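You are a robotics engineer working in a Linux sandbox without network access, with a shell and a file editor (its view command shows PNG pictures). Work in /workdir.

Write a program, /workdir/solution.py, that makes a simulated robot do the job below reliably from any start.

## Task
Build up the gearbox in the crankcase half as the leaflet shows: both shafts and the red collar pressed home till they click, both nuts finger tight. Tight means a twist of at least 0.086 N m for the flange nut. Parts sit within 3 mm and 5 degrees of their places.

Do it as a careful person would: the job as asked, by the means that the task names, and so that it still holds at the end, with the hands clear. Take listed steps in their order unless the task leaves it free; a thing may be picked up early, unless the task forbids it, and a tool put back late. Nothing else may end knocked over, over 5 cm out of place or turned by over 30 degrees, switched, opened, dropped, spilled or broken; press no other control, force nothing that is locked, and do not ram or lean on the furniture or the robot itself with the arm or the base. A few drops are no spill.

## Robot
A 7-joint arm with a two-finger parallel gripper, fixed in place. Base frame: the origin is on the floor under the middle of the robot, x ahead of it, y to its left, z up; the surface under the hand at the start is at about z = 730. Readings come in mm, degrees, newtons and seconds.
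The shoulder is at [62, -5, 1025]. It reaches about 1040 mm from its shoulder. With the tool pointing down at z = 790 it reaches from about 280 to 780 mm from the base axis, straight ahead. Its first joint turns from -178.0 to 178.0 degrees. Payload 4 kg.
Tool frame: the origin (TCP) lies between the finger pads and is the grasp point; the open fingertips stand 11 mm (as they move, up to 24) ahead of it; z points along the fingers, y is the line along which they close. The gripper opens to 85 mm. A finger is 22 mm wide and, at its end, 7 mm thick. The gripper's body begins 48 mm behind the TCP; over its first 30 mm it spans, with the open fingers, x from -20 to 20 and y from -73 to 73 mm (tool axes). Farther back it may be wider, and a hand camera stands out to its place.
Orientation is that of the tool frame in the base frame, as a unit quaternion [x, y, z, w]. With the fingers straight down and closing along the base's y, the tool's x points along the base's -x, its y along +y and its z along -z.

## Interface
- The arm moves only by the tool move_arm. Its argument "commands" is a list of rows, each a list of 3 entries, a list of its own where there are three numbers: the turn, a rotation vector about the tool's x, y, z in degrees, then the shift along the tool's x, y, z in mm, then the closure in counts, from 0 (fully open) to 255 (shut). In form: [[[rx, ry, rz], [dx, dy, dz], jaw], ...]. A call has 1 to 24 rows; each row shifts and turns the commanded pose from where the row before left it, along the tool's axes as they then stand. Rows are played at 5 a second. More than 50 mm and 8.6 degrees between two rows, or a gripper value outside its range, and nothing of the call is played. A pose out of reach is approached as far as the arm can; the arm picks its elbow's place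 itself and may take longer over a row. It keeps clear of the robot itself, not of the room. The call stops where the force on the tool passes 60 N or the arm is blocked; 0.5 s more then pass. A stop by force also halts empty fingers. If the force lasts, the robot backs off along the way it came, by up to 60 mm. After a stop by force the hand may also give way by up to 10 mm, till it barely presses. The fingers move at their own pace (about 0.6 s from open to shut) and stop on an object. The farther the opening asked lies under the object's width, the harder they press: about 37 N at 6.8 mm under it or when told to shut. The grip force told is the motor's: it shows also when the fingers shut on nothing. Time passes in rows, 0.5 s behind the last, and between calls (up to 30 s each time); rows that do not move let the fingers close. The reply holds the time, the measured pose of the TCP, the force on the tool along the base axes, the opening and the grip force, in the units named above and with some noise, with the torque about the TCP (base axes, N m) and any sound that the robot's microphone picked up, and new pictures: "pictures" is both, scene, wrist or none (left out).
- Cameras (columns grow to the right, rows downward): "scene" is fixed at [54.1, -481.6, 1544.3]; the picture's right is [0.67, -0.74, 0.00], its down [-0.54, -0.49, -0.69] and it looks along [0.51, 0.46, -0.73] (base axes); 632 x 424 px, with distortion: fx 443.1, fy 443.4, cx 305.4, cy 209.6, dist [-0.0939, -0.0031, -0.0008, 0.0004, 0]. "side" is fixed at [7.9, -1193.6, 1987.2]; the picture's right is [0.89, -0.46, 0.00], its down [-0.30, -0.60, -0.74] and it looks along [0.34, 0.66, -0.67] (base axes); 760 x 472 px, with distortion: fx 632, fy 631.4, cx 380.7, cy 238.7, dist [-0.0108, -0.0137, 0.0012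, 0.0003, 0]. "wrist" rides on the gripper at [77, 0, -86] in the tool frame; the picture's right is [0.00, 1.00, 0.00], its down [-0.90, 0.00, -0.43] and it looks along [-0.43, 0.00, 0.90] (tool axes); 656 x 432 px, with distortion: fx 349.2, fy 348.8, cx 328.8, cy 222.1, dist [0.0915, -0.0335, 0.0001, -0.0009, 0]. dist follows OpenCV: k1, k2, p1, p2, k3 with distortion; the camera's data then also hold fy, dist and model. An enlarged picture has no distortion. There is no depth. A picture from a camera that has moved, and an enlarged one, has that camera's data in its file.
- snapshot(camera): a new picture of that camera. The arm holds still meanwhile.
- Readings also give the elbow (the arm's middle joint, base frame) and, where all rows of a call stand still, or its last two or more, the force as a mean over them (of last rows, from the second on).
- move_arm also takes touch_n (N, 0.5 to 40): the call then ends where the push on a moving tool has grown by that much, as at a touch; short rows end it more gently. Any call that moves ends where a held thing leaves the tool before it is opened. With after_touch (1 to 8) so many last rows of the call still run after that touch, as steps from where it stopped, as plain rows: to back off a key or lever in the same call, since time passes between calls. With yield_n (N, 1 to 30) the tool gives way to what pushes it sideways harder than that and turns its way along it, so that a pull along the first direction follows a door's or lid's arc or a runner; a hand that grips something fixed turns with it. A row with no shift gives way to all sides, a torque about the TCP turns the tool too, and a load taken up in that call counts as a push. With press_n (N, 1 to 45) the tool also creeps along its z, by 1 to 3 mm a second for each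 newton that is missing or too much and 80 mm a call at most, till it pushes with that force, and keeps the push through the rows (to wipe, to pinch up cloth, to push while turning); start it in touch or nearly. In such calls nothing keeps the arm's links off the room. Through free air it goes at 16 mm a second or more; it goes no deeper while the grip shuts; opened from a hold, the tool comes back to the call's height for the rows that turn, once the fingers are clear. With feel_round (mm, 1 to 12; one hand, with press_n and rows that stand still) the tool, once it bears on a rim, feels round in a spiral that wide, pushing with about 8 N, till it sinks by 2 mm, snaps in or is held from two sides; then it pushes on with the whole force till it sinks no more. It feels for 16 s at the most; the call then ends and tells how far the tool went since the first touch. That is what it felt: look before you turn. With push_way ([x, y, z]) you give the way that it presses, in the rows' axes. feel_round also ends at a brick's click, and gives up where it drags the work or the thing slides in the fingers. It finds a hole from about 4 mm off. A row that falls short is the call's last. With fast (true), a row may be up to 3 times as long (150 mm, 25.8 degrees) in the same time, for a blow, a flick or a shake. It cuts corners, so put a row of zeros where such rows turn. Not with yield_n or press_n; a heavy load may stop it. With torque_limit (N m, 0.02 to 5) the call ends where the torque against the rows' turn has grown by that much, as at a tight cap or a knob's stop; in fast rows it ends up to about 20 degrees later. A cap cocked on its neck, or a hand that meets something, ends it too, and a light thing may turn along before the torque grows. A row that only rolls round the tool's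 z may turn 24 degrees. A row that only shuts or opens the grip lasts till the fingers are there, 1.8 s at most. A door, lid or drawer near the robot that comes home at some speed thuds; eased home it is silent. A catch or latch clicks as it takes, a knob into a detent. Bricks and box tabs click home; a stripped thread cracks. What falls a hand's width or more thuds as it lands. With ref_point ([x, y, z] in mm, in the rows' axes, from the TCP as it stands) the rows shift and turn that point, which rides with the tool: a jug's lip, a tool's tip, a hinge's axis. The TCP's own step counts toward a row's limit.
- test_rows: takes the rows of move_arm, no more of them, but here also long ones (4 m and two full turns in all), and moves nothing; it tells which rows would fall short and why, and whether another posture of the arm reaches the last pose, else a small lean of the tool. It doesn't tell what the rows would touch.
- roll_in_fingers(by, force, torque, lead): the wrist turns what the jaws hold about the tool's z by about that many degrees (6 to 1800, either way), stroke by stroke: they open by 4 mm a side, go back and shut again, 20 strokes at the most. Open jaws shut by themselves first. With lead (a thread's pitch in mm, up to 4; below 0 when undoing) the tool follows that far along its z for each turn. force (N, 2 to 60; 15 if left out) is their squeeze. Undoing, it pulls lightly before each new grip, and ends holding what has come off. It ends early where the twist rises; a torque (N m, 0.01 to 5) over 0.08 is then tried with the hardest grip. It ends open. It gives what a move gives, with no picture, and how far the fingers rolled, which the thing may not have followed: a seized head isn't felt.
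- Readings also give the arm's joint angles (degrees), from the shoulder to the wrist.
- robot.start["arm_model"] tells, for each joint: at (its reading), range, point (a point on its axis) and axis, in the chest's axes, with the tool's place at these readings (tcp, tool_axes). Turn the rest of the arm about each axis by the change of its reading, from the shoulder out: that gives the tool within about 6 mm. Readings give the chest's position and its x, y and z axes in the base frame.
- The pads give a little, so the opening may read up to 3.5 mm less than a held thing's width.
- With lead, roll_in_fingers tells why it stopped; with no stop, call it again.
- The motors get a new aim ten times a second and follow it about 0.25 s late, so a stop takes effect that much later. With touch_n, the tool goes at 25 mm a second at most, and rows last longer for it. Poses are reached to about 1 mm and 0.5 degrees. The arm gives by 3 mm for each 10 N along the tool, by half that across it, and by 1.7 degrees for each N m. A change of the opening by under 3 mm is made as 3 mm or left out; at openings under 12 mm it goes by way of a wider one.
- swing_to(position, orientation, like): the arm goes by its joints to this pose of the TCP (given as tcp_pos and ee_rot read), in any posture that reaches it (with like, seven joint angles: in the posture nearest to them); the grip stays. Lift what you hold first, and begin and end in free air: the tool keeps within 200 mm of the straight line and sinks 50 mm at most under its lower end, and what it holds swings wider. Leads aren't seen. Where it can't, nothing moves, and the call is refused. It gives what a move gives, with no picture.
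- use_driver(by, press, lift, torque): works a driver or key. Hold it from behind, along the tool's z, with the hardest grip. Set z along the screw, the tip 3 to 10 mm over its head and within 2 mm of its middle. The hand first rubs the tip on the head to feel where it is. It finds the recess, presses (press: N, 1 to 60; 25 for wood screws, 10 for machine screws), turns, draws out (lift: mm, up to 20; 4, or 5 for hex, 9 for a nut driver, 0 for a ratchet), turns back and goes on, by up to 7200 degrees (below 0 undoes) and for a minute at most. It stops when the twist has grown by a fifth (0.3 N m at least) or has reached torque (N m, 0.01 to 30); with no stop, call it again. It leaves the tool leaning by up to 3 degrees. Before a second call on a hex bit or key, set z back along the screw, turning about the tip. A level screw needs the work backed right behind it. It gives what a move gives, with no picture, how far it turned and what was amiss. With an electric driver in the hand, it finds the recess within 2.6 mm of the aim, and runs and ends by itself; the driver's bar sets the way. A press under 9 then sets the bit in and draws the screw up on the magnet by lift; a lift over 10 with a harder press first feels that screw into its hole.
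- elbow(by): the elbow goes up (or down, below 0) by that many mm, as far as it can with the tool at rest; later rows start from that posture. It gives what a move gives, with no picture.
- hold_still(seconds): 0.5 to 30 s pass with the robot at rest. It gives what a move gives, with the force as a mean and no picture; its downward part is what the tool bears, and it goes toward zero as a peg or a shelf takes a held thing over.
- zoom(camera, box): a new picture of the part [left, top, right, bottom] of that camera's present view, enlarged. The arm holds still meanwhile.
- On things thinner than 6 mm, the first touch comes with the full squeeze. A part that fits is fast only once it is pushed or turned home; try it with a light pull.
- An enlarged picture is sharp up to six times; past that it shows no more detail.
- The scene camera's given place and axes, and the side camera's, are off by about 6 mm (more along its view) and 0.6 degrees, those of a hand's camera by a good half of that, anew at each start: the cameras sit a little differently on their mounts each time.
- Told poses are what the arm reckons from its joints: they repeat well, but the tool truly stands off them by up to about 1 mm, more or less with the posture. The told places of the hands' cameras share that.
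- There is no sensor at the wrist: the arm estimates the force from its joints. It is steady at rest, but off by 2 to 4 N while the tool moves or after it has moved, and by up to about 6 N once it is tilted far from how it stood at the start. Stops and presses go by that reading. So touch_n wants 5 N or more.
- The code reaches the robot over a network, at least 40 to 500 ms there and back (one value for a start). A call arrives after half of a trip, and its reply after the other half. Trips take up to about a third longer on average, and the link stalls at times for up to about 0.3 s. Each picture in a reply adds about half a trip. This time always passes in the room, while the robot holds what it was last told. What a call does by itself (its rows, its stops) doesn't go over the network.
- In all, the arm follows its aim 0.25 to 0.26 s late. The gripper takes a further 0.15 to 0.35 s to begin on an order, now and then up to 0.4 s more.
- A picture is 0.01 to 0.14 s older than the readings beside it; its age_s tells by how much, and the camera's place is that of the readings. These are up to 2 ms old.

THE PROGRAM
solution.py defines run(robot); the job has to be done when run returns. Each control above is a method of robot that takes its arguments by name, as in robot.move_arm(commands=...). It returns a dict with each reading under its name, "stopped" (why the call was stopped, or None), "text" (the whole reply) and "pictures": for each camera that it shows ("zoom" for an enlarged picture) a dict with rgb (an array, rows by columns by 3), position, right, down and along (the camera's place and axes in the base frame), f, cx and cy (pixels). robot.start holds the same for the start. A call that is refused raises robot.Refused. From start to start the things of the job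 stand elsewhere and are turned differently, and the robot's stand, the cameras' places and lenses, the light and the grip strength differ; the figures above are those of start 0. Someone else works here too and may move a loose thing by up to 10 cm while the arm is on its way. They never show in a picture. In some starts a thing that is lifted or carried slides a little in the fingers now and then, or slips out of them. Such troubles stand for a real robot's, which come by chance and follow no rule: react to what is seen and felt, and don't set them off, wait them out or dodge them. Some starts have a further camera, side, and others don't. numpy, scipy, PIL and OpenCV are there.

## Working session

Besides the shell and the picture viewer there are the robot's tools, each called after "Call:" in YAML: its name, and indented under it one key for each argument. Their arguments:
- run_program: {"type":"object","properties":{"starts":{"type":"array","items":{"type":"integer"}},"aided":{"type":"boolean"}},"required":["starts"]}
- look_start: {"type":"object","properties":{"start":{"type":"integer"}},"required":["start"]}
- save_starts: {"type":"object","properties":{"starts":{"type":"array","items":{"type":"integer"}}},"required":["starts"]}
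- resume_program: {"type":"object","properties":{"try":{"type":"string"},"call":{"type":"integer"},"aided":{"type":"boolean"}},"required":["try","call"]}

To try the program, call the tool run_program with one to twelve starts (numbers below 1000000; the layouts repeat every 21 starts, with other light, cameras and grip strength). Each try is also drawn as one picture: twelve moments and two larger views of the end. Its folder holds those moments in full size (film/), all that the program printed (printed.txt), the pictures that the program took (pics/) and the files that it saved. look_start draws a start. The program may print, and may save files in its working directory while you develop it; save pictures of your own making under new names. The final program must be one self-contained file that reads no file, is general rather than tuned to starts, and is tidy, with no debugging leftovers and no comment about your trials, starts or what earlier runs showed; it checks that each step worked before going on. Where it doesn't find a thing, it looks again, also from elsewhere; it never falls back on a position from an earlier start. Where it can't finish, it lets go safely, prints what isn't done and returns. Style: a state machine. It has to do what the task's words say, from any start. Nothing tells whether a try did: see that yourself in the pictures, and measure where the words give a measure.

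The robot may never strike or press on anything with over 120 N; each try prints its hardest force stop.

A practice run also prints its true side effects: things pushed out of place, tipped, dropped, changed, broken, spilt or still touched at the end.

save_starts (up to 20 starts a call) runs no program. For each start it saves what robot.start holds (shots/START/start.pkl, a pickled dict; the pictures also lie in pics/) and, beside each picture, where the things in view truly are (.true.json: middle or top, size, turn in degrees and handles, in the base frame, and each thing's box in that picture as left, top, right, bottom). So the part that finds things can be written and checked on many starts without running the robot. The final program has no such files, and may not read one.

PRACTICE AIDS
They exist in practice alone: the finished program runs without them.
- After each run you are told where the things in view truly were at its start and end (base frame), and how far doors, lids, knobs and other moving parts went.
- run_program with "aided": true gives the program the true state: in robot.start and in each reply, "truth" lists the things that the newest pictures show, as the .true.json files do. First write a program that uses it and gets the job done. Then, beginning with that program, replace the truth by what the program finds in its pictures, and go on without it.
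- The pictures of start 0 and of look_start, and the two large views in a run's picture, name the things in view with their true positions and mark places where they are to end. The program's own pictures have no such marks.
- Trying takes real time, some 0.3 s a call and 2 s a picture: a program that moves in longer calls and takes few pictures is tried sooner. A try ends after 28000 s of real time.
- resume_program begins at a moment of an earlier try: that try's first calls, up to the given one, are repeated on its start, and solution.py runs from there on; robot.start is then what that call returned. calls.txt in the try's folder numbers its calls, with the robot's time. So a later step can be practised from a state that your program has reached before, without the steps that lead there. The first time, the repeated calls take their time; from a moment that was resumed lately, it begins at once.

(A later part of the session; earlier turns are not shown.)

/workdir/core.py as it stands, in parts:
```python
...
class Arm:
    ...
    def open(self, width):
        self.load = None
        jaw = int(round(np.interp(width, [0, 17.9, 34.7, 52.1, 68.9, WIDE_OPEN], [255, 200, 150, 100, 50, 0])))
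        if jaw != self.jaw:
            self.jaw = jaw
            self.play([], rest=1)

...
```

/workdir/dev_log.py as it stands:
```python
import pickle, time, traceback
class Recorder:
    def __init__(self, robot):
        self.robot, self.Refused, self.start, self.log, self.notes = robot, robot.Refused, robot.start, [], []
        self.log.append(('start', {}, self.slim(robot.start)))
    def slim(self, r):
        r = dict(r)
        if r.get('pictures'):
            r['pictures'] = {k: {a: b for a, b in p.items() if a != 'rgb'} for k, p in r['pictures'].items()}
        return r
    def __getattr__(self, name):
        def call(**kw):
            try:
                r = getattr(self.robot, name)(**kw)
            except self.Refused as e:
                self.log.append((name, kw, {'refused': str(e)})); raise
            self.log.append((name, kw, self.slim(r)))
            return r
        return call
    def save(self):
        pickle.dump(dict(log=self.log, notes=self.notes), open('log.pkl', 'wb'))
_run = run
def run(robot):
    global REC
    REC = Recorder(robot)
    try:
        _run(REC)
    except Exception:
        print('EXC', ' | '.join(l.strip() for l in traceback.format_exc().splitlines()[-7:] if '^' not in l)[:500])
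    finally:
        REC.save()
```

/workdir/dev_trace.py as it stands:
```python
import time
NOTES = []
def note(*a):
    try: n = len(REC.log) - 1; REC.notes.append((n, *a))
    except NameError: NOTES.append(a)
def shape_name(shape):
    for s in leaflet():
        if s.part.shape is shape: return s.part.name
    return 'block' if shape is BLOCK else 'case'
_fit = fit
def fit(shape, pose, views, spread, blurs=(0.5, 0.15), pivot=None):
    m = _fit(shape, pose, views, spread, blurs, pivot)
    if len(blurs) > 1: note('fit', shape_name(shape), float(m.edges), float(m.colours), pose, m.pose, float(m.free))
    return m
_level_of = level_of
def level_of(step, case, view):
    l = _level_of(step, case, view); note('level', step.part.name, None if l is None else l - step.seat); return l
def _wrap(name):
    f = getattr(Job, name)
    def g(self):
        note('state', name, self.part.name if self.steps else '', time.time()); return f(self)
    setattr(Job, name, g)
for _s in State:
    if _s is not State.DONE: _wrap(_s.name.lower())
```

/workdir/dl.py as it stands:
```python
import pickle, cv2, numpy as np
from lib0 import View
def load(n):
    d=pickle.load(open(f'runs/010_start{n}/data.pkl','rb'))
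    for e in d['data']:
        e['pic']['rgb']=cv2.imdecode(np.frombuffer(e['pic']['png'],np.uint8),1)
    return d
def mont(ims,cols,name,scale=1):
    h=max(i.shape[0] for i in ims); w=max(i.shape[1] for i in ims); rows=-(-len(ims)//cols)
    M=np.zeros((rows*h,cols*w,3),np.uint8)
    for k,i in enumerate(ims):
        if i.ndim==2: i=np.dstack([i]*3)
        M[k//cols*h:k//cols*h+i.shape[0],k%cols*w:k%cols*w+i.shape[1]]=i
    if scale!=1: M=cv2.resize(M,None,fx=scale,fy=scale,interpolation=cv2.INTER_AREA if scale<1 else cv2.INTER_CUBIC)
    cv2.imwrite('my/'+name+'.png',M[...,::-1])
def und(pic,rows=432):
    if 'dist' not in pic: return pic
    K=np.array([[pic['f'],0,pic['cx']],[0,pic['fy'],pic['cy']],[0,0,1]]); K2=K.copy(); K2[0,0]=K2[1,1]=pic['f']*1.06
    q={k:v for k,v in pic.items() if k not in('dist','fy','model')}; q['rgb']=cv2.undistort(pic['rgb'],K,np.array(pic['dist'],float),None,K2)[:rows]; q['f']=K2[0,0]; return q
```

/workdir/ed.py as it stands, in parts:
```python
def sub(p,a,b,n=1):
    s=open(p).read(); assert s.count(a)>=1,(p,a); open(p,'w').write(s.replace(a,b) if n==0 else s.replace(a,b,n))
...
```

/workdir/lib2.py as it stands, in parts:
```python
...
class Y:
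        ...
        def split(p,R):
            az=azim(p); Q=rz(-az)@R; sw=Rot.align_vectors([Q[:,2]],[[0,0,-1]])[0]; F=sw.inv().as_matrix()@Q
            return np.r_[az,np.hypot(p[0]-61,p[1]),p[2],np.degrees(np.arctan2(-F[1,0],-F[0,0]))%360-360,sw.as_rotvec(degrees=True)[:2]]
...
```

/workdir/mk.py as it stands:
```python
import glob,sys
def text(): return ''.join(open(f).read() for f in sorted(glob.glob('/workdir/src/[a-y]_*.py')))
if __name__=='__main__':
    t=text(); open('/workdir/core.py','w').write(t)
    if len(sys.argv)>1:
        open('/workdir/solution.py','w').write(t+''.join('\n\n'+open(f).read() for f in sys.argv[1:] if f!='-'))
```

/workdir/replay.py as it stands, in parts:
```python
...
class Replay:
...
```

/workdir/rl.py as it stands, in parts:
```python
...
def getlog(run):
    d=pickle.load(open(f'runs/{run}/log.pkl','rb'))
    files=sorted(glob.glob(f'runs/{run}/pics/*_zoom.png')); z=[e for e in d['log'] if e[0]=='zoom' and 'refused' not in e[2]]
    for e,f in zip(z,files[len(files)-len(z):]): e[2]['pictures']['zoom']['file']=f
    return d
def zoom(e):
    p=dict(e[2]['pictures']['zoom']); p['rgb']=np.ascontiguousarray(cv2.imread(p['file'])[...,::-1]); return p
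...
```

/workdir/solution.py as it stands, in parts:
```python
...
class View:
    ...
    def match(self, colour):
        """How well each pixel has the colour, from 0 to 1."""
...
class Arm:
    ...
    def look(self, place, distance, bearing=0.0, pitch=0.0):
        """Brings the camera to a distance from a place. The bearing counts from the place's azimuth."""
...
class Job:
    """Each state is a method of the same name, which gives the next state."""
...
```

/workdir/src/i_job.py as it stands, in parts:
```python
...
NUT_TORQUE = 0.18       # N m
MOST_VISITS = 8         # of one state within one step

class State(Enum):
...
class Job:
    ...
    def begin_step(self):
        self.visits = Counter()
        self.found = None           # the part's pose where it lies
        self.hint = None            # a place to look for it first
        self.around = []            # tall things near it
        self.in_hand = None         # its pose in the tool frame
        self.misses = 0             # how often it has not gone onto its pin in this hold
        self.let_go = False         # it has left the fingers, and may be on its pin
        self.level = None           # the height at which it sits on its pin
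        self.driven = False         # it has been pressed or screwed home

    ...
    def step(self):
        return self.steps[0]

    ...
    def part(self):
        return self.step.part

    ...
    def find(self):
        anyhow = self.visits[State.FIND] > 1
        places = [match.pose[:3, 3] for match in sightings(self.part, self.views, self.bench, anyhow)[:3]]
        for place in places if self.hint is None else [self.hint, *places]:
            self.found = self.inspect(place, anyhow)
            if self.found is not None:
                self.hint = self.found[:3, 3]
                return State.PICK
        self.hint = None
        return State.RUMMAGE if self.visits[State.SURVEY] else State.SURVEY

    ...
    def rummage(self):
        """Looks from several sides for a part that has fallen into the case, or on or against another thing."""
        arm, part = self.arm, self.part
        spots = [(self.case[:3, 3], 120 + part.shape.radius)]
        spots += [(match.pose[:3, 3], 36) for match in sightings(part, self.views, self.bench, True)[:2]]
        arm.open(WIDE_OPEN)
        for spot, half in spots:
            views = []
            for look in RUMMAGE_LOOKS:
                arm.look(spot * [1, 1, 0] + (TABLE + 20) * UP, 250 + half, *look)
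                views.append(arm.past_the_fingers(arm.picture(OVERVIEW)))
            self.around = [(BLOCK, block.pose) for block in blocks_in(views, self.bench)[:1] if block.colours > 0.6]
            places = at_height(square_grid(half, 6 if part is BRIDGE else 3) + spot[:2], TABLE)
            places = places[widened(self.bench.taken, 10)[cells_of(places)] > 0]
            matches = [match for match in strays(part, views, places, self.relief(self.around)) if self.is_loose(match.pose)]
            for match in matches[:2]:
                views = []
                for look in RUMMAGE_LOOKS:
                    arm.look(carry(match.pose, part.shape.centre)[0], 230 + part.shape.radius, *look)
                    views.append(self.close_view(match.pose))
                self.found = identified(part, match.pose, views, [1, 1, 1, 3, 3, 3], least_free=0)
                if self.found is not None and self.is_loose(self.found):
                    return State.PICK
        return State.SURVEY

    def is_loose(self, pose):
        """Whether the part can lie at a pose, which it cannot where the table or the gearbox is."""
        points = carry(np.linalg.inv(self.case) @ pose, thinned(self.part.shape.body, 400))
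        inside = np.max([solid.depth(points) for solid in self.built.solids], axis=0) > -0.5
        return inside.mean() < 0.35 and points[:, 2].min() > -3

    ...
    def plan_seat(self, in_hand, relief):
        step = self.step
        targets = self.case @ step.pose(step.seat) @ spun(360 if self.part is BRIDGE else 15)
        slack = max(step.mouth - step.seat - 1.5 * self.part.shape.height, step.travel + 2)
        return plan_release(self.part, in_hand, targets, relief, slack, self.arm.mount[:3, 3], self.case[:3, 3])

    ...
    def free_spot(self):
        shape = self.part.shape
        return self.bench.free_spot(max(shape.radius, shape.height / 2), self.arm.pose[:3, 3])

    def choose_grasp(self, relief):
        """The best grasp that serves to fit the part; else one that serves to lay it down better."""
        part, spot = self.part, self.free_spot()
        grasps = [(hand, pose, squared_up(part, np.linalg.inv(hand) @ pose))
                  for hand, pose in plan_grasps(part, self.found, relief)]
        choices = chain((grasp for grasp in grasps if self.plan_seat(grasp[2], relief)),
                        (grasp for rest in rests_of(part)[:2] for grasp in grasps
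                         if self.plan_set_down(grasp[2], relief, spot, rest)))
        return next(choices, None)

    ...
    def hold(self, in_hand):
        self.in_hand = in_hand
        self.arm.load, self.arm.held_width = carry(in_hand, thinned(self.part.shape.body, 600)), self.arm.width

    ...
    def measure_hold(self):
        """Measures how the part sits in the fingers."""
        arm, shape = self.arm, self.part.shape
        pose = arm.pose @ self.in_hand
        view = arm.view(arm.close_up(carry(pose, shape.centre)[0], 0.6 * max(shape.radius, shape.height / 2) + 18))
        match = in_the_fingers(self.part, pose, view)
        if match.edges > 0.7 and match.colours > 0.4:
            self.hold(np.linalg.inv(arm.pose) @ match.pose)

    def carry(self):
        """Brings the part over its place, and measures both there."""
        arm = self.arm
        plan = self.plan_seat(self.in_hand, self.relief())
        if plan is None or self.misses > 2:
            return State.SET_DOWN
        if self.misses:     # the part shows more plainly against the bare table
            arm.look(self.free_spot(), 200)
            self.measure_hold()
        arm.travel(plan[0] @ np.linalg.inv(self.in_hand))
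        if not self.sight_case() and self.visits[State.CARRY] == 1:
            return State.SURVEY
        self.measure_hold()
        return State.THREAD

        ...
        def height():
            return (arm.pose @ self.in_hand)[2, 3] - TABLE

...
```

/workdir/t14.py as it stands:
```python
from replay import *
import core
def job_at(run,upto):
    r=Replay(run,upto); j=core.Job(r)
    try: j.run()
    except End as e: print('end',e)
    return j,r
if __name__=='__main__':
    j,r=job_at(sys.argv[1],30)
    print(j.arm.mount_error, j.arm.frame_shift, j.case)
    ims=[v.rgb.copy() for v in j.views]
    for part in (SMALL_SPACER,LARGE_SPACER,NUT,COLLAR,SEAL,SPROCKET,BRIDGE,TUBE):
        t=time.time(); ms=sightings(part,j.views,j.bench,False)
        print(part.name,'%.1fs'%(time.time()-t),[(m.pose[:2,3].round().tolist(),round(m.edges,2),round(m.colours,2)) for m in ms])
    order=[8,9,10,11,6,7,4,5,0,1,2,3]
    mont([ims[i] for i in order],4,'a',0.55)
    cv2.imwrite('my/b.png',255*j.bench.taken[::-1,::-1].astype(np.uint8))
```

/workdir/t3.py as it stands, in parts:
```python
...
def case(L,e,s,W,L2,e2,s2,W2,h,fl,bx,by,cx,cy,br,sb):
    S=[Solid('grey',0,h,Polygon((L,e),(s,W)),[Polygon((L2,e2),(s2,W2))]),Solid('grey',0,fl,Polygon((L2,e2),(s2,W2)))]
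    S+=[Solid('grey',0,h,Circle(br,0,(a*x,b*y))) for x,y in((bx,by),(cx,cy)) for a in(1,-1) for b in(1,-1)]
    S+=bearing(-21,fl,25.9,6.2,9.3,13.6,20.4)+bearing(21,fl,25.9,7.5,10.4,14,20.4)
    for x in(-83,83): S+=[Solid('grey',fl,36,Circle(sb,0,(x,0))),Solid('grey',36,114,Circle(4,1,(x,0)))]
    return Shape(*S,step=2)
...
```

```bash
cd /workdir && python3 sm.py 016_start4 69 76 -v | cut -c1-220; echo; python3 sm.py 016_start4 237 244 -v | cut -c1-220; echo; python3 sm.py 016_start4 702 709 -v | cut -c1-220; echo; python3 sm.py 016_start4 759 766 -v | cut -c1-220; echo;  python3 sm.py 016_start7 73 84 -v | cut -c1-220; ls runs/016_start4 | head -20; cat runs/016_start4/printed.txt | head -20
```

```text
69 zoom [238, 80, 428, 206]
 (bright shaft 1.40 1.00 0.0 d0.1)
bright shaft t104: PICK@69
70 move 1  t106 [699.8 230.6 998. ] F [-1.   4.3 -0.7] w21.6   
71 move 5  t108 [729.6 240.1 899.7] F [-1.4  2.9 -0.4] w21.6   
72 move 5 {'touch_n': 9} t110 [728.9 241.3 858.9] F [-1.2  3.2  1.6] w21.6   
73 move 12 {'touch_n': 9} t113 [729.6 240.4 824.7] F [-2.1  2.2  0.9] w21.6   
74 move 1  t114 [729.7 240.4 825. ] F [-2.1  2.2  1.4] w12.0   
bright shaft t114: CARRY@74
75 move 8  t116 [730.1 239.5 896.6] F [0.  2.  0.5] w0.0 stopped in row 6: the held thing left the tool; the commanded pose is   
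bright shaft t116: CHECK@75
76 move 1  t117 [730.4 239.6 896.9] F [0.9 1.9 0. ] w84.8   


237 zoom [278, 101, 386, 173]
 (yellow ringed  1.37 0.98 1.0 d0.3) (yellow ringed  0.35 0.00 1.0 d1.7)
yellow ringed bright gear t372: PICK@237
238 move 1  t374 [ 508.3 -158.5  986.8] F [ 0.1  3.8 -2.2] w46.0   
239 move 5  t376 [ 515.3 -161.1  895.6] F [-0.4  3.3 -0.6] w46.0   
240 move 13 {'touch_n': 9} t382 [ 515.2 -160.3  767. ] F [ 1.1  1.8 -1.1] w46.0   
241 move 5 {'touch_n': 9} t383 [ 515.5 -160.6  754. ] F [-0.3  3.6  0.7] w46.0   
242 move 1  t385 [ 515.4 -160.6  754. ] F [-0.1  3.4  0.7] w37.2   
yellow ringed bright gear t385: CARRY@242
243 move 8  t387 [ 515.  -160.8  898.8] F [-0.5  2.7 -1.3] w16.8 stopped in row 8: the held thing left the tool; the commanded pose is  thud 
yellow ringed bright gear t387: CHECK@243
244 move 1  t389 [ 515.  -160.7  899.2] F [-0.5  2.7 -1.3] w85.2   


702 zoom [278, 103, 386, 175]
 (green ringed b 1.36 0.99 1.0 d0.1) (green ringed d 0.55 0.09 1.0 d2.3)
green ringed bright gear t1180: PICK@702
703 move 1  t1182 [384.  -29.8 986. ] F [-0.4  3.7 -2.2] w52.4   
704 move 5  t1184 [386.5 -31.8 897.3] F [ 0.7  2.5 -1.8] w52.4   
705 move 13 {'touch_n': 9} t1190 [387.4 -32.7 767.7] F [-0.4  2.2 -1.1] w52.4   
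706 move 5 {'touch_n': 9} t1191 [386.7 -32.3 754.9] F [-1.9  2.1 -1.7] w52.4   
707 move 1  t1193 [386.7 -32.2 755. ] F [-2.   2.2 -1.8] w43.2   
708 move 8  t1195 [386.3 -32.5 879.9] F [-1.   4.3 -1.4] w22.8 stopped in row 8: the held thing left the tool; the commanded pose is   
green ringed bright gear t1195: CHECK@708
709 move 4  t1196 [386.6 -32.5 900.7] F [-0.7  4.8 -2.1] w0.0   


759 zoom [278, 102, 386, 174]
 (green ringed d 1.43 1.00 1.0 d0.3) (green ringed b 0.50 0.55 0.8 d2.6)
green ringed dark gear t1264: PICK@759
760 move 1  t1266 [496.3  51.1 986.1] F [ 0.8  1.2 -1.4] w55.9   
761 move 11  t1269 [503.8  51.8 894.8] F [ 0.   4.8 -1.4] w55.9   
762 move 13 {'touch_n': 9} t1275 [503.7  51.6 765.7] F [-1.3  3.5  0.4] w55.9   
763 move 5 {'touch_n': 9} t1276 [504.4  52.4 752.5] F [-0.8  2.9  0.4] w55.9   
764 move 1  t1278 [504.3  52.3 752.8] F [-0.8  2.1  0.1] w47.2   
green ringed dark gear t1278: CARRY@764
765 move 8  t1280 [504.6  52.  892.9] F [ 0.9  3.8 -2. ] w11.2 stopped in row 8: the held thing left the tool; the commanded pose is   
green ringed dark gear t1280: CHECK@765
766 move 2  t1281 [504.8  51.7 899.2] F [ 1.5  2.5 -3. ] w0.0   


73 zoom [235, 67, 430, 197]
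 (bright shaft 1.45 1.00 0.0 d0.1)
bright shaft t109: PICK@73
74 move 1  t111 [669.9 312.4 996.2] F [-0.4  0.2  0.9] w20.9   
75 move 5  t113 [703.9 326.2 900.1] F [ 0.4 -1.9  0.7] w20.9   
76 move 5 {'touch_n': 9} t115 [702.6 326.6 859.3] F [ 1.  -1.   0.2] w20.9   
77 move 12 {'touch_n': 9} t118 [701.6 326.  825.1] F [ 0.9 -0.2  2.2] w20.9   
78 move 1  t120 [701.7 326.2 825.5] F [1.  0.  2.1] w11.9   
bright shaft t120: CARRY@78
79 move 8  t122 [702.  326.4 958.8] F [ 0.9 -1.5 -1.6] w11.9   
80 move 8  t124 [639.8 128.1 958.5] F [ 1.4 -0.8 -1.8] w11.9   
81 zoom [125, 0, 530, 270]
 (case 1.33 0.99 0.5 d2.2)
82 zoom [166, 153, 487, 367]
 (bright shaft 1.18 0.64 0.1 d0.8) (bright shaft 1.06 0.85 0.0 d4.8) (bright shaft 1.01 0.85 0.0 d0.6)
bright shaft t124: THREAD@82
83 move 12 {'touch_n': 9} t129 [642.7 127.2 868.8] F [ 2.4 -0.3  2.4] w0.0 stopped in row 10: the held thing left the tool; the commanded pose is  
bright shaft t129: CHECK@83
84 move 5  t130 [642.8 126.8 900.7] F [ 0.8  0.6 -1.6] w0.0   

calls.txt
film
film.png
log.pkl
pics
printed.txt
solution.py
The bright shaft slipped from the fingers.
The yellow ringed bright gear slipped from the fingers.
The yellow ringed bright gear slipped from the fingers.
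The yellow ringed dark gear slipped from the fingers.
The yellow ringed dark gear slipped from the fingers.
The green ringed bright gear slipped from the fingers.
The green ringed dark gear slipped from the fingers.
The blue ringed bright gear slipped from the fingers.
The blue ringed dark gear slipped from the fingers.
Not done: blue ringed dark gear, distance tube, distance tube, small spacer, large spacer, bearing bridge, oil seal, flange nut, flange nut, front sprocket, red collar
```

```bash
cd /workdir && python3 - <<'E'
import pickle,glob,numpy as np
np.set_printoptions(suppress=True,precision=0)
for f in sorted(glob.glob('runs/0*/log.pkl')):
    d=pickle.load(open(f,'rb'))
    if not isinstance(d,dict): continue
    L=d['log']; out=[]
    picks=0
    for i,(n,kw,r) in enumerate(L):
        if 'left the tool' in str(r.get('stopped')):
            j=i-1
            while 'tcp_pos' not in L[j][2]: j-=1
            out.append(f"{i}:{np.array(L[j][2]['tcp_pos'])}->{np.array(r['tcp_pos'])}")
    picks=sum(1 for n in d.get('notes',[]) if n[1]=='state' and n[2]=='carry')
    print(f.split('/')[1],picks,out)
E
```

```text
012_start0 0 []
012_start19 0 []
012_start7 0 []
013_start0 0 []
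013_start3 0 []
014_start0 12 []
014_start3 6 []
015_start1 14 []
015_start10 15 []
015_start12 15 []
015_start3 16 ['234:[734.  69. 753.]->[734.  69. 877.]']
015_start5 20 []
015_start7 4 []
016_start11 5 []
016_start2 6 ['272:[ 448. -193.  898.]->[ 504. -150.  899.]']
016_start4 14 ['75:[730. 240. 825.]->[730. 240. 897.]', '243:[ 515. -161.  754.]->[ 515. -161.  899.]', '566:[580. -57. 779.]->[581. -57. 861.]', '708:[387. -32. 755.]->[386. -32. 880.]', '765:[504.  52. 753.]->[505.  52. 893.]', '833:[486. 180. 752.]->[485. 179. 861.]']
016_start6 9 ['264:[ 468. -190.  896.]->[ 504. -148.  896.]', '334:[ 616. -279.  753.]->[ 615. -278.  899.]']
016_start7 5 ['83:[640. 128. 958.]->[643. 127. 869.]']
016_start9 8 ['112:[ 459. -366.  755.]->[ 458. -366.  818.]']
```

```bash
cd /workdir && python3 - <<'E'
from rl import *
ims=[]
for run,idx in (('016_start2',(360,374)),('016_start4',(1110,1125)),('016_start6',(750,761)),('016_start11',(610,623)),('016_start7',(225,232)),('016_start9',(460,471))):
    d=getlog(run); L=d['log']
    z=[i for i in range(idx[0],idx[1]+1) if L[i][0]=='zoom']
    print(run,z)
    for i in z[-3:] if len(z)>2 else z+[z[-1]]*(3-len(z)): ims.append(zoom(L[i])['rgb'])
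mont(ims,3,'a',0.62)
E
```

```text
016_start2 [361, 363, 365, 368, 370, 372]
016_start4 [1112, 1114, 1116, 1119, 1121, 1123]
016_start6 [750, 752, 755, 757, 759]
016_start11 [610, 612, 614, 617, 619, 621]
016_start7 [232]
016_start9 [461, 462, 471]
```

View /workdir/my/a.png

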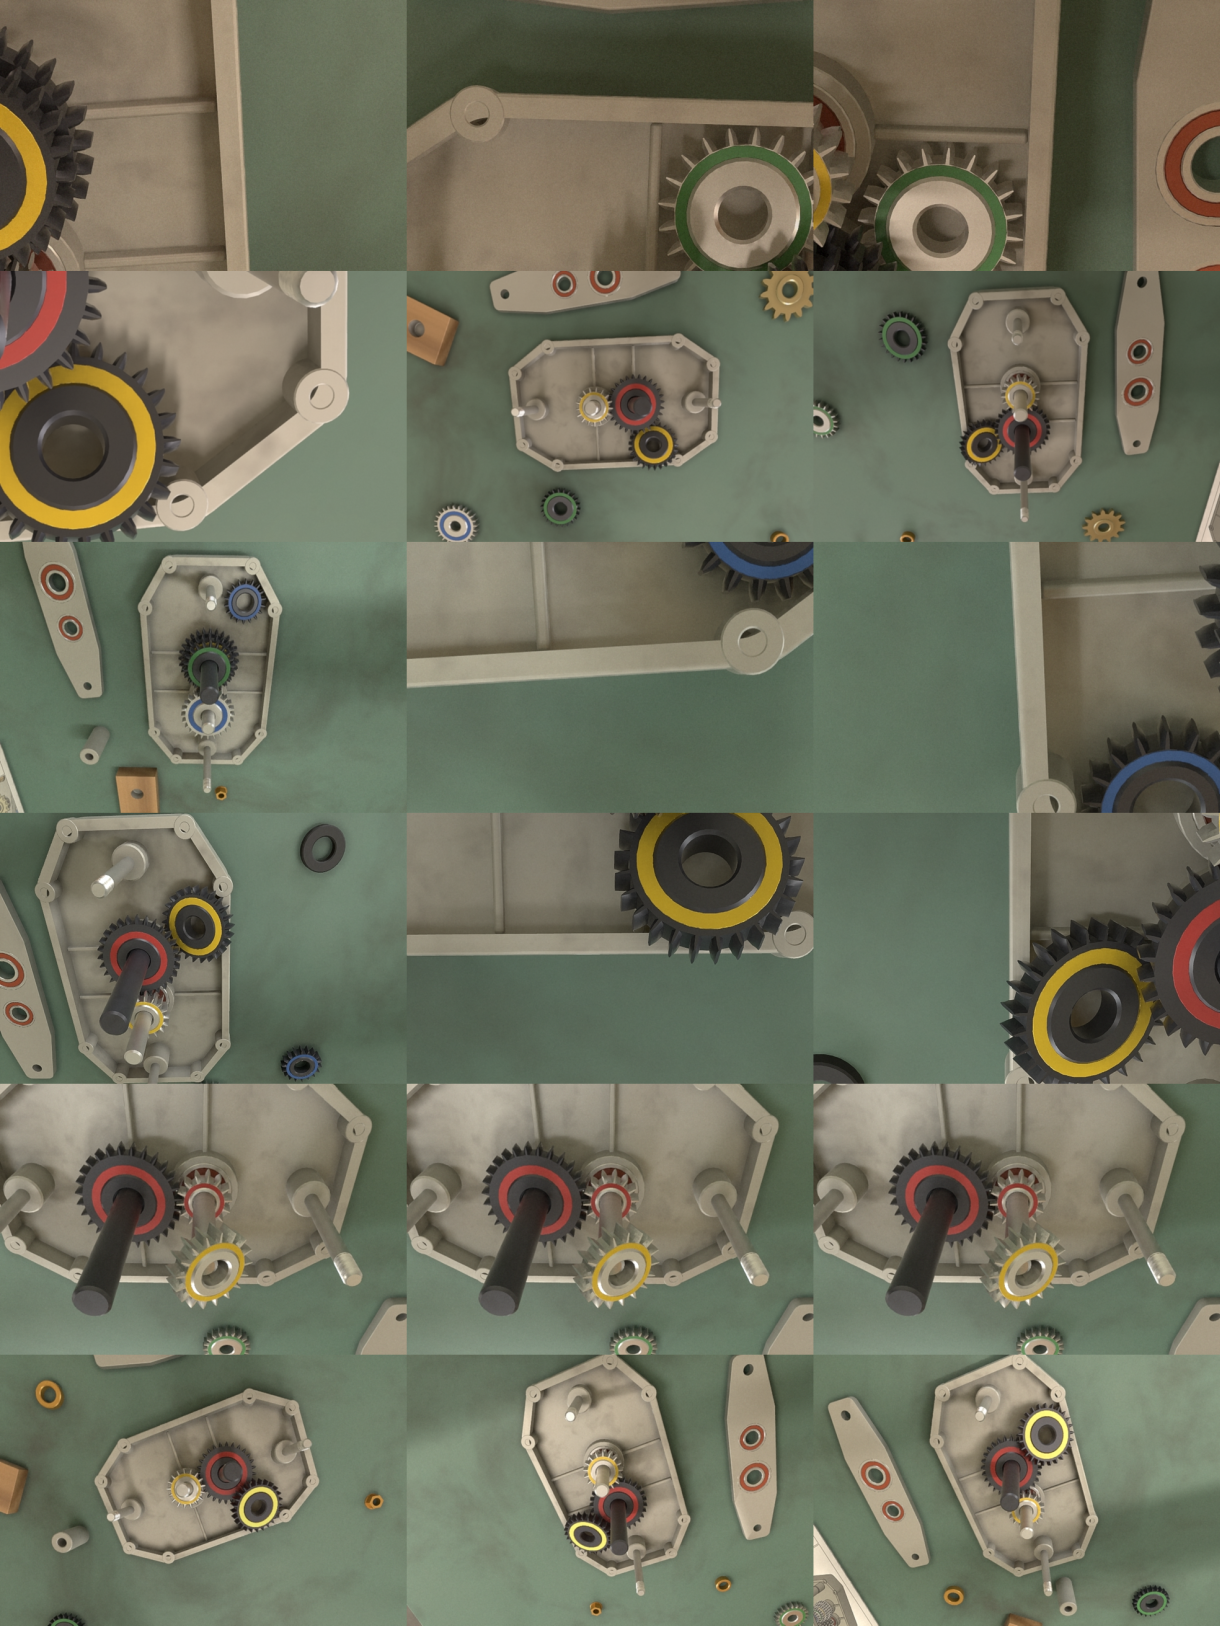

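```bash
cd /workdir && for s in 2 4 9; do ls runs/016_start$s/pics | grep png | wc -l; ls runs/016_start$s/pics | grep png | sort -n | sed -n '1,5p;$p' | tr '\n' ' '; python3 -c "
import pickle
d=pickle.load(open('runs/016_start$s/log.pkl','rb'));print(sum(e[0]=='zoom' for e in d['log']),len(d['log']))"; done; cat replay.py; du -sh runs; df -h . | tail -1
```

```text
372
000_scene.png 000_side.png 000_wrist.png 004_zoom.png 005_zoom.png 880_zoom.png 369 819
702
000_scene.png 000_side.png 000_wrist.png 004_zoom.png 005_zoom.png 1578_zoom.png 699 1508
448
000_scene.png 000_side.png 000_wrist.png 004_zoom.png 005_zoom.png 1078_zoom.png 445 1016
"""dev: run the current code against a recorded log, as long as the kinds of calls agree"""
from rl import *
class End(BaseException): pass
class Replay:
    class Refused(Exception): pass
    def __init__(self,run,upto=10**9):
        self.L=getlog(run)['log']; self.i=0; self.upto=upto; self.start=dict(self.L[0][2]); self.start['pictures']={'wrist':dict(self.start['pictures']['wrist'],rgb=np.zeros((432,656,3),np.uint8))}
    def __getattr__(self,name):
        def call(**kw):
            self.i+=1
            if self.i>=min(len(self.L),self.upto) or self.L[self.i][0]!=name: raise End(f'{self.i} {name}')
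            e=self.L[self.i]
            if 'refused' in e[2]: raise self.Refused(e[2]['refused'])
            return dict(e[2],pictures={'zoom':zoom(e)}) if name=='zoom' else e[2]
        return call
2.3G	runs
/dev/vda        252G  3.8G   78G   5% /
```

```bash
cd /workdir && sed -i "s|files=sorted(glob.glob(f'runs/{run}/pics/\*_zoom.png'))|files=sorted(glob.glob(f'runs/{run}/pics/*_zoom.png'),key=lambda f:int(f.split('/')[-1].split('_')[0]))|" rl.py && python3 - <<'E'
from rl import *
ims=[]
for run,idx in (('016_start2',(354,366)),('016_start4',(1110,1126)),('016_start6',(748,762)),('016_start11',(610,624)),('016_start9',(459,471))):
    d=getlog(run); L=d['log']
    z=[i for i in range(idx[0],idx[1]+1) if L[i][0]=='zoom']
    print(run,z)
    for i in z[-3:] if len(z)>2 else z+[z[-1]]*(3-len(z)): ims.append(zoom(L[i])['rgb'])
mont(ims,3,'a',0.62)
E
python3 sm.py 016_start2 351 376 -f | cut -c1-1800;  python3 sm.py 016_start7 195 233 -v | cut -c1-330; python3 sm.py 016_start9 450 472 -v | cut -c1-330
```

```text
016_start2 [354, 356, 358, 361, 363, 365]
016_start4 [1112, 1114, 1116, 1119, 1121, 1123, 1126]
016_start6 [748, 750, 752, 755, 757, 759, 762]
016_start11 [610, 612, 614, 617, 619, 621, 624]
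016_start9 [461, 462, 471]
green ringed bright gear t689: FIND_CASE@351 FIND@351 (green ringed b 0.65 0.39 0.7 d0.5) RUMMAGE@354 (green ringed b 0.79 0.99 0.6 d0.6) (green ringed b 0.97 1.00 0.5 d0.5) (green ringed b 1.25 0.84 0.2 d0.5) (green ringed b 0.94 0.62 0.2 d2.3) (green ringed b 1.25 0.89 0.2 d2.2) (green ringed b 0.85 0.59 0.1 d1.3) (green ringed b 0.91 0.73 0.2 d5.0) (green ringed b 0.78 0.66 0.6 d4.0) (green ringed b 0.85 0.97 0.5 d3.0) (green ringed b 1.44 0.92 0.3 d0.6) (green ringed b 1.23 0.86 0.1 d1.3) (green ringed b 0.87 0.62 0.2 d2.0) (green ringed b 0.64 0.90 0.0 d2.5) (green ringed b 0.88 0.74 0.0 d2.4) (green ringed d 0.46 0.69 0.0 d0.5) PICK@375 RAKE@375 SURVEY@375

195 zoom [284, 97, 392, 169]
 (yellow ringed  0.47 0.47 0.2 d1.0)
yellow ringed bright gear t301: RUMMAGE@195
196 move 7  t304 [ 570.   114.4 1039. ] F [ 1.3  0.2 -0.4] w85.3   
197 zoom [125, 0, 530, 270]
198 move 14  t308 [ 615.5  168.  1041. ] F [ 0.4 -1.   0.7] w85.3   
199 zoom [125, 0, 530, 270]
200 move 24  t314 [ 633.2   85.7 1041.4] F [ 1.  -0.2  1.5] w85.3   
201 move 1  t314 [ 633.2   85.9 1041.4] F [ 1.2 -0.2  1.5] w85.3   
202 zoom [125, 0, 530, 270]
 (yellow ringed  0.67 0.99 0.2 d5.8) (yellow ringed  1.06 0.97 0.5 d2.9) (yellow ringed  0.78 1.00 0.2 d2.7) (yellow ringed  0.95 0.63 0.3 d5.0) (yellow ringed  0.62 1.00 0.3 d1.3) (yellow ringed  0.67 0.67 0.0 d1.5) (yellow ringed  0.72 1.00 0.0 d2.0) (yellow ringed  0.87 0.87 0.0 d2.6) (yellow ringed  0.79 0.58 0.0 d4.9) (yell
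203 move 15  t330 [476.7 147.5 915.6] F [1.7 0.4 0.3] w85.3   
204 zoom [268, 94, 391, 177]
205 move 14  t333 [531.3 161.4 925.9] F [-0.9 -1.1  1.9] w85.3   
206 zoom [267, 93, 391, 176]
207 move 24  t339 [528.8 171.1 925.3] F [ 0.3 -0.1  0.8] w85.3   
208 move 1  t340 [528.9 171.  925.6] F [ 0.4 -0.3  0.7] w85.3   
209 zoom [268, 94, 392, 176]
 (yellow ringed  1.20 0.99 0.5 d2.3) (yellow ringed  0.37 0.19 0.4 d2.2)
yellow ringed bright gear t340: PICK@209
210 move 1  t342 [528.9 171.  925.6] F [ 0.4 -0.2  0.7] w46.1   
211 move 21  t347 [528.8 168.3 898.4] F [2.6 0.4 0.8] w46.1   
212 move 10 {'touch_n': 9} t351 [529.1 168.1 800.5] F [ 0.4 -0.2  1.3] w46.1   
213 move 6 {'touch_n': 9} t353 [528.4 168.8 784. ] F [ 0.3 -0.3  0.4] w46.1   
214 move 1  t355 [528.3 168.9 784.2] F [0.5 0.1 0.5] w38.0   
yellow ringed bright gear t355: CARRY@214
215 move 7  t357 [528.4 169.2 900.4] F [ 1.   0.  -0.3] w38.0   
216 move 12  t360 [645.5 126.8 899.1] F [-1.3  0.4 -0.2] w38.0   
217 zoom [125, 0, 530, 270]
 (case 1.10 0.95 0.4 d1.2)
218 zoom [203, 208, 449, 372]
 (yellow ringed  0.93 0.87 0.2 d2.1) (yellow ringed  1.20 0.87 0.2 d3.8) (yellow ringed  1.02 0.86 0.2 d1.4)
yellow ringed bright gear t360: THREAD@218
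219 move 4 {'touch_n': 9} t363 [649.2 127.8 865.5] F [ 1.1 -2.7  0.1] w38.0   
220 move 2  t364 [647.6 128.2 865.9] F [ 2.3 -1.8 -0.5] w38.0   
221 move 2  t364 [647.5 128.1 865.6] F [ 2.3 -1.8 -0.4] w38.0   
222 move 2  t366 [648.8 127.8 864.9] F [ 1.4 -0.9 -0.5] w38.0   
223 move 2  t366 [648.2 128.7 866. ] F [ 1.7 -1.4 -1.6] w38.0   
224 move 7 {'touch_n': 6} t369 [648.2 127.7 859.9] F [1.3 0.2 0.8] w38.0 stopped in row 7: the force on the tool changed by as much as was aske  
225 move 3 {'press_n': 8, 'feel_round': 3} t376 [646.7 126.8 852.5] F [ 1.6 -0.3  2.3] w37.1 stopped in row 3: it sank and bears again, or is held from two sides;   
226 move 22 {'touch_n': 6} t377 [646.8 126.8 852.6] F [ 1.2 -0.4  2.1] w37.1 stopped in row 3: the force on the tool changed by as much as was aske  
227 move 22 {'touch_n': 6} t378 [646.8 126.8 852.5] F [ 1.1 -0.3  2. ] w37.1 stopped in row 4: the force on the tool changed by as much as was aske  
228 move 1  t379 [646.8 126.8 852.5] F [ 1.2 -0.3  1.9] w46.1   
yellow ringed bright gear t379: CHECK@228
229 move 5  t381 [647.  126.3 897.2] F [ 0.9 -1.5  1.7] w46.1   
230 move 1  t382 [647.1 126.5 896.6] F [ 1.6 -0.1  2.1] w85.3   
231 move 14  t385 [646.1 119.3 902. ] F [ 0.  -0.1 -0.2] w85.3   
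232 zoom [125, 0, 530, 270]
 (case 0.87 0.00 0.4 d1.0) (case 0.93 0.97 0.3 d1.1)
233 zoom [235, 72, 423, 197]
 level=None
yellow ringed bright gear t385: SURVEY@233

450 zoom [260, 79, 399, 172]
 (green ringed b 0.86 0.92 0.0 d1.5) (green ringed d 0.60 0.39 0.0 d1.1)
green ringed bright gear t885: PICK@450
451 move 1  t888 [ 633.  -134.9  918.8] F [0.1 0.7 0.1] w52.0   
452 move 17  t892 [ 632.2 -139.5  896.2] F [0.9 1.  0.3] w52.0   
453 move 11 {'touch_n': 9} t896 [ 631.7 -138.2  795.5] F [0.5 0.3 1.3] w52.0   
454 move 2  t898 [ 632.4 -139.8  796.8] F [0.4 1.6 0. ] w52.0   
455 move 2  t899 [ 631.6 -138.1  796.3] F [ 2.1 -1.1  0. ] w52.0   
456 move 2  t900 [ 632.6 -139.6  795.5] F [ 2.1  1.  -0.6] w52.0   
457 move 6 {'touch_n': 9} t902 [ 632.3 -138.7  778.2] F [ 1.7  1.6 -1. ] w52.0   
458 move 1  t904 [ 632.1 -138.9  779. ] F [ 1.1  1.3 -1.4] w43.2   
green ringed bright gear t904: CARRY@458
459 move 8  t906 [ 632.3 -138.9  912. ] F [ 0.5 -1.2 -1.9] w43.2   
460 move 13  t909 [ 588.  -109.2  900.2] F [-0.9  0.  -2.5] w43.2   
461 zoom [125, 0, 530, 270]
 (case 1.06 0.89 0.1 d0.8)
462 zoom [196, 182, 460, 358]
 (green ringed b 0.47 1.00 0.4 d0.8) (green ringed b 0.96 0.99 0.1 d2.3) (green ringed b 0.61 1.00 0.2 d0.7)
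green ringed bright gear t909: THREAD@462
463 move 4 {'touch_n': 9} t912 [ 586.8 -109.7  863.2] F [ 1.1  1.3 -2. ] w43.2   
464 move 6 {'touch_n': 6} t914 [ 586.7 -109.3  854.4] F [ 0.8 -0.8 -0.5] w43.2   
465 move 16 {'touch_n': 6} t916 [ 586.7 -109.3  854. ] F [ 0.8 -0.7  0.1] w43.2 stopped in row 3: the force on the tool changed by as much as was aske  
466 move 16 {'touch_n': 6} t917 [ 586.7 -109.3  853.9] F [-0.2  0.  -0.1] w42.8 stopped in row 3: the force on the tool changed by as much as was aske  
467 move 1  t918 [ 586.7 -109.3  853.9] F [-0.1 -0.2 -0.1] w52.0   
green ringed bright gear t918: CHECK@467
468 move 5  t920 [ 586.  -109.   898.3] F [ 0.3  1.2 -1.3] w52.0   
469 move 1  t922 [ 586.2 -109.1  898.5] F [ 0.4  1.2 -1.3] w85.2   
470 move 15  t925 [ 580.7 -121.8  913.4] F [ 0.2  0.5 -0.3] w85.2   
471 zoom [125, 0, 530, 270]
 (case 0.99 0.51 0.3 d0.8) (case 1.00 0.92 0.3 d0.8)
472 zoom [221, 50, 435, 193]
 level=None
green ringed bright gear t925: SURVEY@472
```

View /workdir/my/a.png

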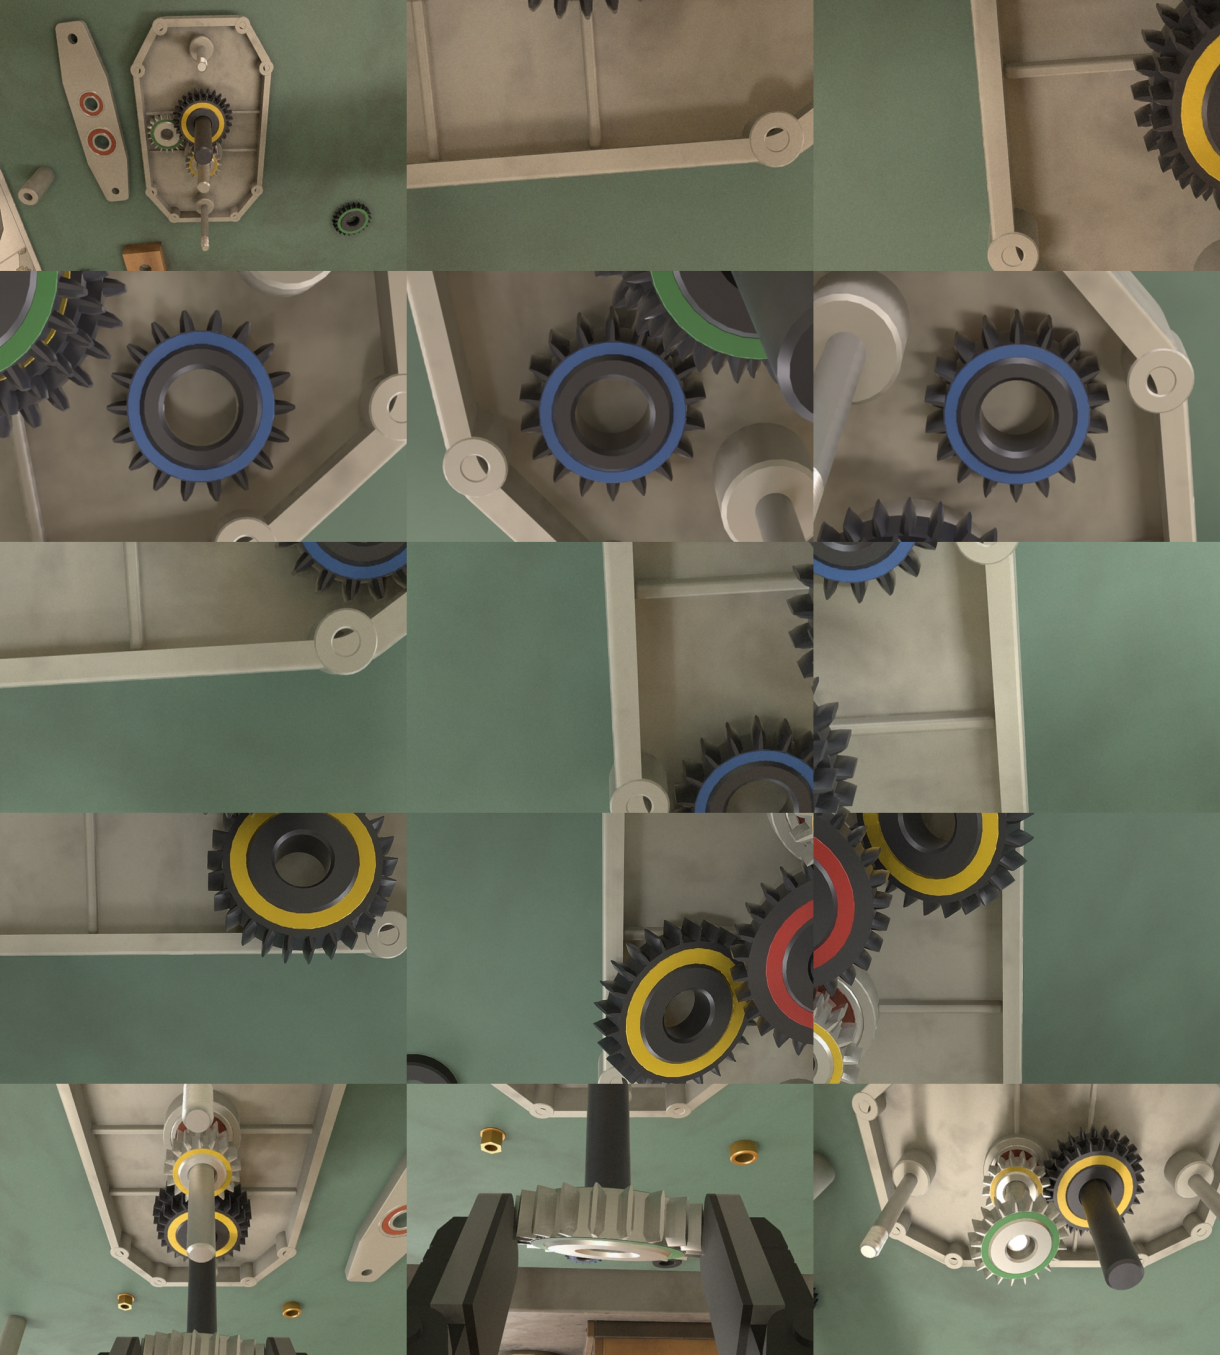

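```bash
cd /workdir && cat t17.py; cat > t22.py <<'E'
"""dev: replay a run with its own program, and pickle the inputs of every rummage / pick"""
import sys,importlib.util,pickle,numpy as np
from replay import Replay,End
run=sys.argv[1]; upto=int(sys.argv[2]) if len(sys.argv)>2 else 10**9
spec=importlib.util.spec_from_file_location('sol',f'runs/{run}/solution.py'); S=importlib.util.module_from_spec(spec); sys.modules['sol']=S; spec.loader.exec_module(S)
r=Replay(run,upto); j=S.Job(r); out=[]
_r=S.Job.rummage
def rummage(self):
    out.append(dict(i=r.i,done=21-0-len(self.steps),left=len(self.steps),case=self.case.copy(),mount=self.arm.mount.copy(),err=self.arm.mount_error.copy(),shift=self.arm.frame_shift.copy(),shade=self.arm.table_shade,taken=np.packbits(self.bench.taken)))
    pickle.dump(out,open(f'my/rum_{run}.pkl','wb'))
    return _r(self)
S.Job.rummage=rummage
try: j.run()
except End as e: print('end',e)
E
python3 - <<'E'
import pickle
for s in (2,4,6,7,9,11):
    d=pickle.load(open(f'/workdir/runs/016_start{s}/log.pkl','rb'))
    n=[x for x in d['notes'] if x[1]=='state']
    print(s,(n[-1][4]-n[0][4])/60,'min real')
    ex=[x for x in d['notes'] if x[1]=='fit' and x[2]=='case'][-1]; print(ex[6][:3,3])
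E
```

```text
from t14 import *
import os
def cached_job(run):
    f=f'runs/{run}/job.pkl'
    if not os.path.exists(f):
        j,r=job_at(run,30); a=j.arm; pickle.dump((a.mount,a.mount_error,a.frame_shift,a.table_shade,j.case),open(f,'wb'))
    r=Replay(run); a=Arm(r); a.mount,a.mount_error,a.frame_shift,a.table_shade,case=pickle.load(open(f,'rb')); return a,case
PARTS={s.part.name:s.part for s in leaflet()}
def last_reading(L,i):
    while 'tcp_pos' not in L[i][2]: i-=1
    return L[i][2]
def inhand(run):
    d=getlog(run); L=d['log']; a,case=cached_job(run); st=None
    for n in d['notes']:
        if n[1]=='state': st=n[2]
        if n[1]=='fit' and st=='carry' and n[2]!='case':
            r=last_reading(L,n[0]); yield n[0],PARTS[n[2]],a.view(zoom(L[n[0]])),tcp(r),r['gripper_width'],n[5],n[6],n[3],n[4]
if __name__=='__main__':
    ims=[]
    for i,part,v,hand,w,p0,p1,e,c in inhand('015_start7'):
        if part is BRIGHT_SHAFT:
            im=draw(v,part.shape,p0); ims.append(draw(v,part.shape,p1,im=im,col=(255,0,255)))
            print(i,(np.linalg.inv(hand)@p0)[:3,[2,3]].T.ravel(),(np.linalg.inv(hand)@p1)[:3,[2,3]].T.ravel(),fit(part.shape,p0,[v],[.5,.5,.5,0,.5,0],(.4,.15)).edges)
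    mont([im[:,130:530] for im in ims],3,'a',1.2)
2 38.974959754943846 min real
[618.58766199 -23.232266   730.        ]
4 57.297556412220004 min real
[621.7178984  -15.58871093 730.        ]
6 40.15432574748993 min real
[605.4226342    1.15609589 730.        ]
7 31.362123771508536 min real
[624.42570793 126.63255239 730.        ]
9 43.754353777567545 min real
[ 590.19983843 -142.1097832   730.        ]
11 35.976223063468936 min real
[620.7755887   26.44710694 730.        ]
```

```bash
cd /workdir && cat ed.py && python3 - <<'E'
from ed import *
f='src/i_job.py'
sub(f,"""        self.misses = 0             # how often it has not gone onto its pin in this hold
""","""        self.misses = 0             # how often it has not gone onto its pin in this hold
        self.astray = False         # it lies on or against something, and is to be laid on the table first
""")
sub(f,"""                self.hint = self.found[:3, 3]
                return State.PICK""","""                self.hint, self.astray = self.found[:3, 3], False
                return State.PICK""")
sub(f,"""                if self.found is not None and self.is_loose(self.found):
                    return State.PICK""","""                if self.found is not None and self.is_loose(self.found):
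                    self.astray = True
                    return State.PICK""")
sub(f,"(grasp for grasp in grasps if self.plan_seat(grasp[2], relief)),","(grasp for grasp in grasps if not self.astray and self.plan_seat(grasp[2], relief)),")
sub(f,"""        \"\"\"Measures how the part sits in the fingers.\"\"\"""","""        \"\"\"Measures how the part sits in the fingers. Tells whether it could.\"\"\"""")
sub(f,"""        if match.edges > 0.7 and match.colours > 0.4:
            self.hold(np.linalg.inv(arm.pose) @ match.pose)
""","""        if match.edges < 0.7 or match.colours < 0.4:
            return False
        self.hold(np.linalg.inv(arm.pose) @ match.pose)
        return True
""")
sub(f,"        if plan is None or self.misses > 2:","        if plan is None or self.astray or self.misses > 2:")
sub(f,"""            arm.look(self.free_spot(), 200)
            self.measure_hold()
""","""            arm.look(self.free_spot(), 200)
            if not self.measure_hold():
                return State.SET_DOWN
""")
sub(f,"""        self.measure_hold()
        return State.THREAD""","""        if self.measure_hold() or self.misses:
            return State.THREAD
        self.misses += 1
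        return State.CARRY""")
sub(f,"""        self.misses = 0
        self.driven = arm.clicked""","""        if height() > max(low + 4, step.mouth - 1.2 * self.part.shape.height):
            return State.CARRY
        self.misses = 0
        self.driven = arm.clicked""")
sub(f,"MOST_VISITS = 8 ","MOST_VISITS = 12")
E
python3 - <<'E'
import pickle,glob,collections
# in-hand fit scores seen so far, per part
R=collections.defaultdict(list)
for f in sorted(glob.glob('/workdir/runs/01[56]*/log.pkl')):
    d=pickle.load(open(f,'rb')); st=None
    for n in d['notes']:
        if n[1]=='state': st=n[2]
        if n[1]=='fit' and st=='carry' and n[2]!='case': R[n[2]].append((round(n[3],2),round(n[4],2)))
for k,v in R.items(): print(k,len(v),sorted(v)[:4],sorted(v,key=lambda x:x[1])[:3])
E
python3 mk.py dev_trace.py dev_log.py; grep -n "MOST_VISITS =" solution.py
```

```text
def sub(p,a,b,n=1):
    s=open(p).read(); assert s.count(a)>=1,(p,a); open(p,'w').write(s.replace(a,b) if n==0 else s.replace(a,b,n))
def between(p,a,b,new):
    s=open(p).read(); i=s.index(a); j=s.index(b,i) if b else len(s); open(p,'w').write(s[:i]+new+s[j:])
dark shaft 24 [(1.07, 0.97), (1.07, 0.97), (1.08, 1.0), (1.09, 0.98)] [(1.21, 0.82), (1.14, 0.96), (1.34, 0.96)]
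bright shaft 26 [(0.64, 1.0), (0.66, 0.97), (0.85, 0.94), (1.0, 0.91)] [(1.18, 0.64), (1.14, 0.7), (1.16, 0.84)]
red ringed bright gear 23 [(0.99, 0.89), (1.06, 0.9), (1.08, 0.9), (1.09, 0.88)] [(1.19, 0.83), (1.18, 0.83), (1.24, 0.84)]
red ringed dark gear 23 [(1.41, 0.99), (1.41, 0.99), (1.43, 0.98), (1.43, 0.98)] [(1.48, 0.97), (1.52, 0.98), (1.57, 0.98)]
yellow ringed bright gear 23 [(0.93, 0.87), (1.02, 0.86), (1.19, 0.96), (1.2, 0.87)] [(1.43, 0.84), (1.02, 0.86), (0.93, 0.87)]
yellow ringed dark gear 17 [(0.45, 0.46), (1.44, 0.84), (1.44, 0.84), (1.46, 0.84)] [(0.45, 0.46), (1.44, 0.84), (1.46, 0.84)]
green ringed bright gear 14 [(0.47, 1.0), (0.61, 1.0), (0.96, 0.99), (1.15, 0.94)] [(1.54, 0.69), (1.53, 0.93), (1.15, 0.94)]
green ringed dark gear 11 [(1.16, 0.9), (1.28, 0.98), (1.38, 0.76), (1.43, 0.98)] [(1.55, 0.7), (1.38, 0.76), (1.16, 0.9)]
blue ringed bright gear 11 [(1.49, 0.97), (1.53, 0.97), (1.58, 0.95), (1.58, 0.97)] [(1.58, 0.95), (1.53, 0.97), (1.49, 0.97)]
blue ringed dark gear 5 [(1.41, 0.8), (1.43, 0.93), (1.54, 0.96), (1.57, 0.96)] [(1.41, 0.8), (1.43, 0.93), (1.57, 0.96)]
distance tube 10 [(0.96, 0.92), (0.99, 0.74), (1.01, 0.97), (1.02, 0.95)] [(0.99, 0.74), (1.18, 0.84), (1.06, 0.85)]
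small spacer 5 [(1.1, 0.95), (1.1, 0.97), (1.11, 0.76), (1.11, 0.99)] [(1.11, 0.76), (1.1, 0.95), (1.1, 0.97)]
large spacer 5 [(1.21, 0.85), (1.21, 0.98), (1.25, 1.0), (1.26, 0.98)] [(1.21, 0.85), (1.26, 0.98), (1.21, 0.98)]
bearing bridge 4 [(1.24, 0.92), (1.24, 1.0), (1.26, 0.98), (1.41, 1.0)] [(1.24, 0.92), (1.26, 0.98), (1.41, 1.0)]
oil seal 1 [(1.15, 0.92)] [(1.15, 0.92)]
flange nut 2 [(1.06, 0.94), (1.09, 0.68)] [(1.09, 0.68), (1.06, 0.94)]
front sprocket 1 [(1.27, 0.97)] [(1.27, 0.97)]
red collar 1 [(1.24, 0.98)] [(1.24, 0.98)]
1255:MOST_VISITS = 12        # of one state within one step
```

```bash
cd /workdir && sed -i 's/if match.edges < 0.7 or match.colours < 0.4:/if match.edges < 0.8 or match.colours < 0.4:/' src/i_job.py && python3 mk.py dev_trace.py dev_log.py && python3 -c "import solution" && (for s in 2 6 9 11 7 4; do timeout 1500 python3 t22.py 016_start$s > my/t22_$s.txt 2>&1; done &) ; sleep 1; echo ok
```

```text
ok
```

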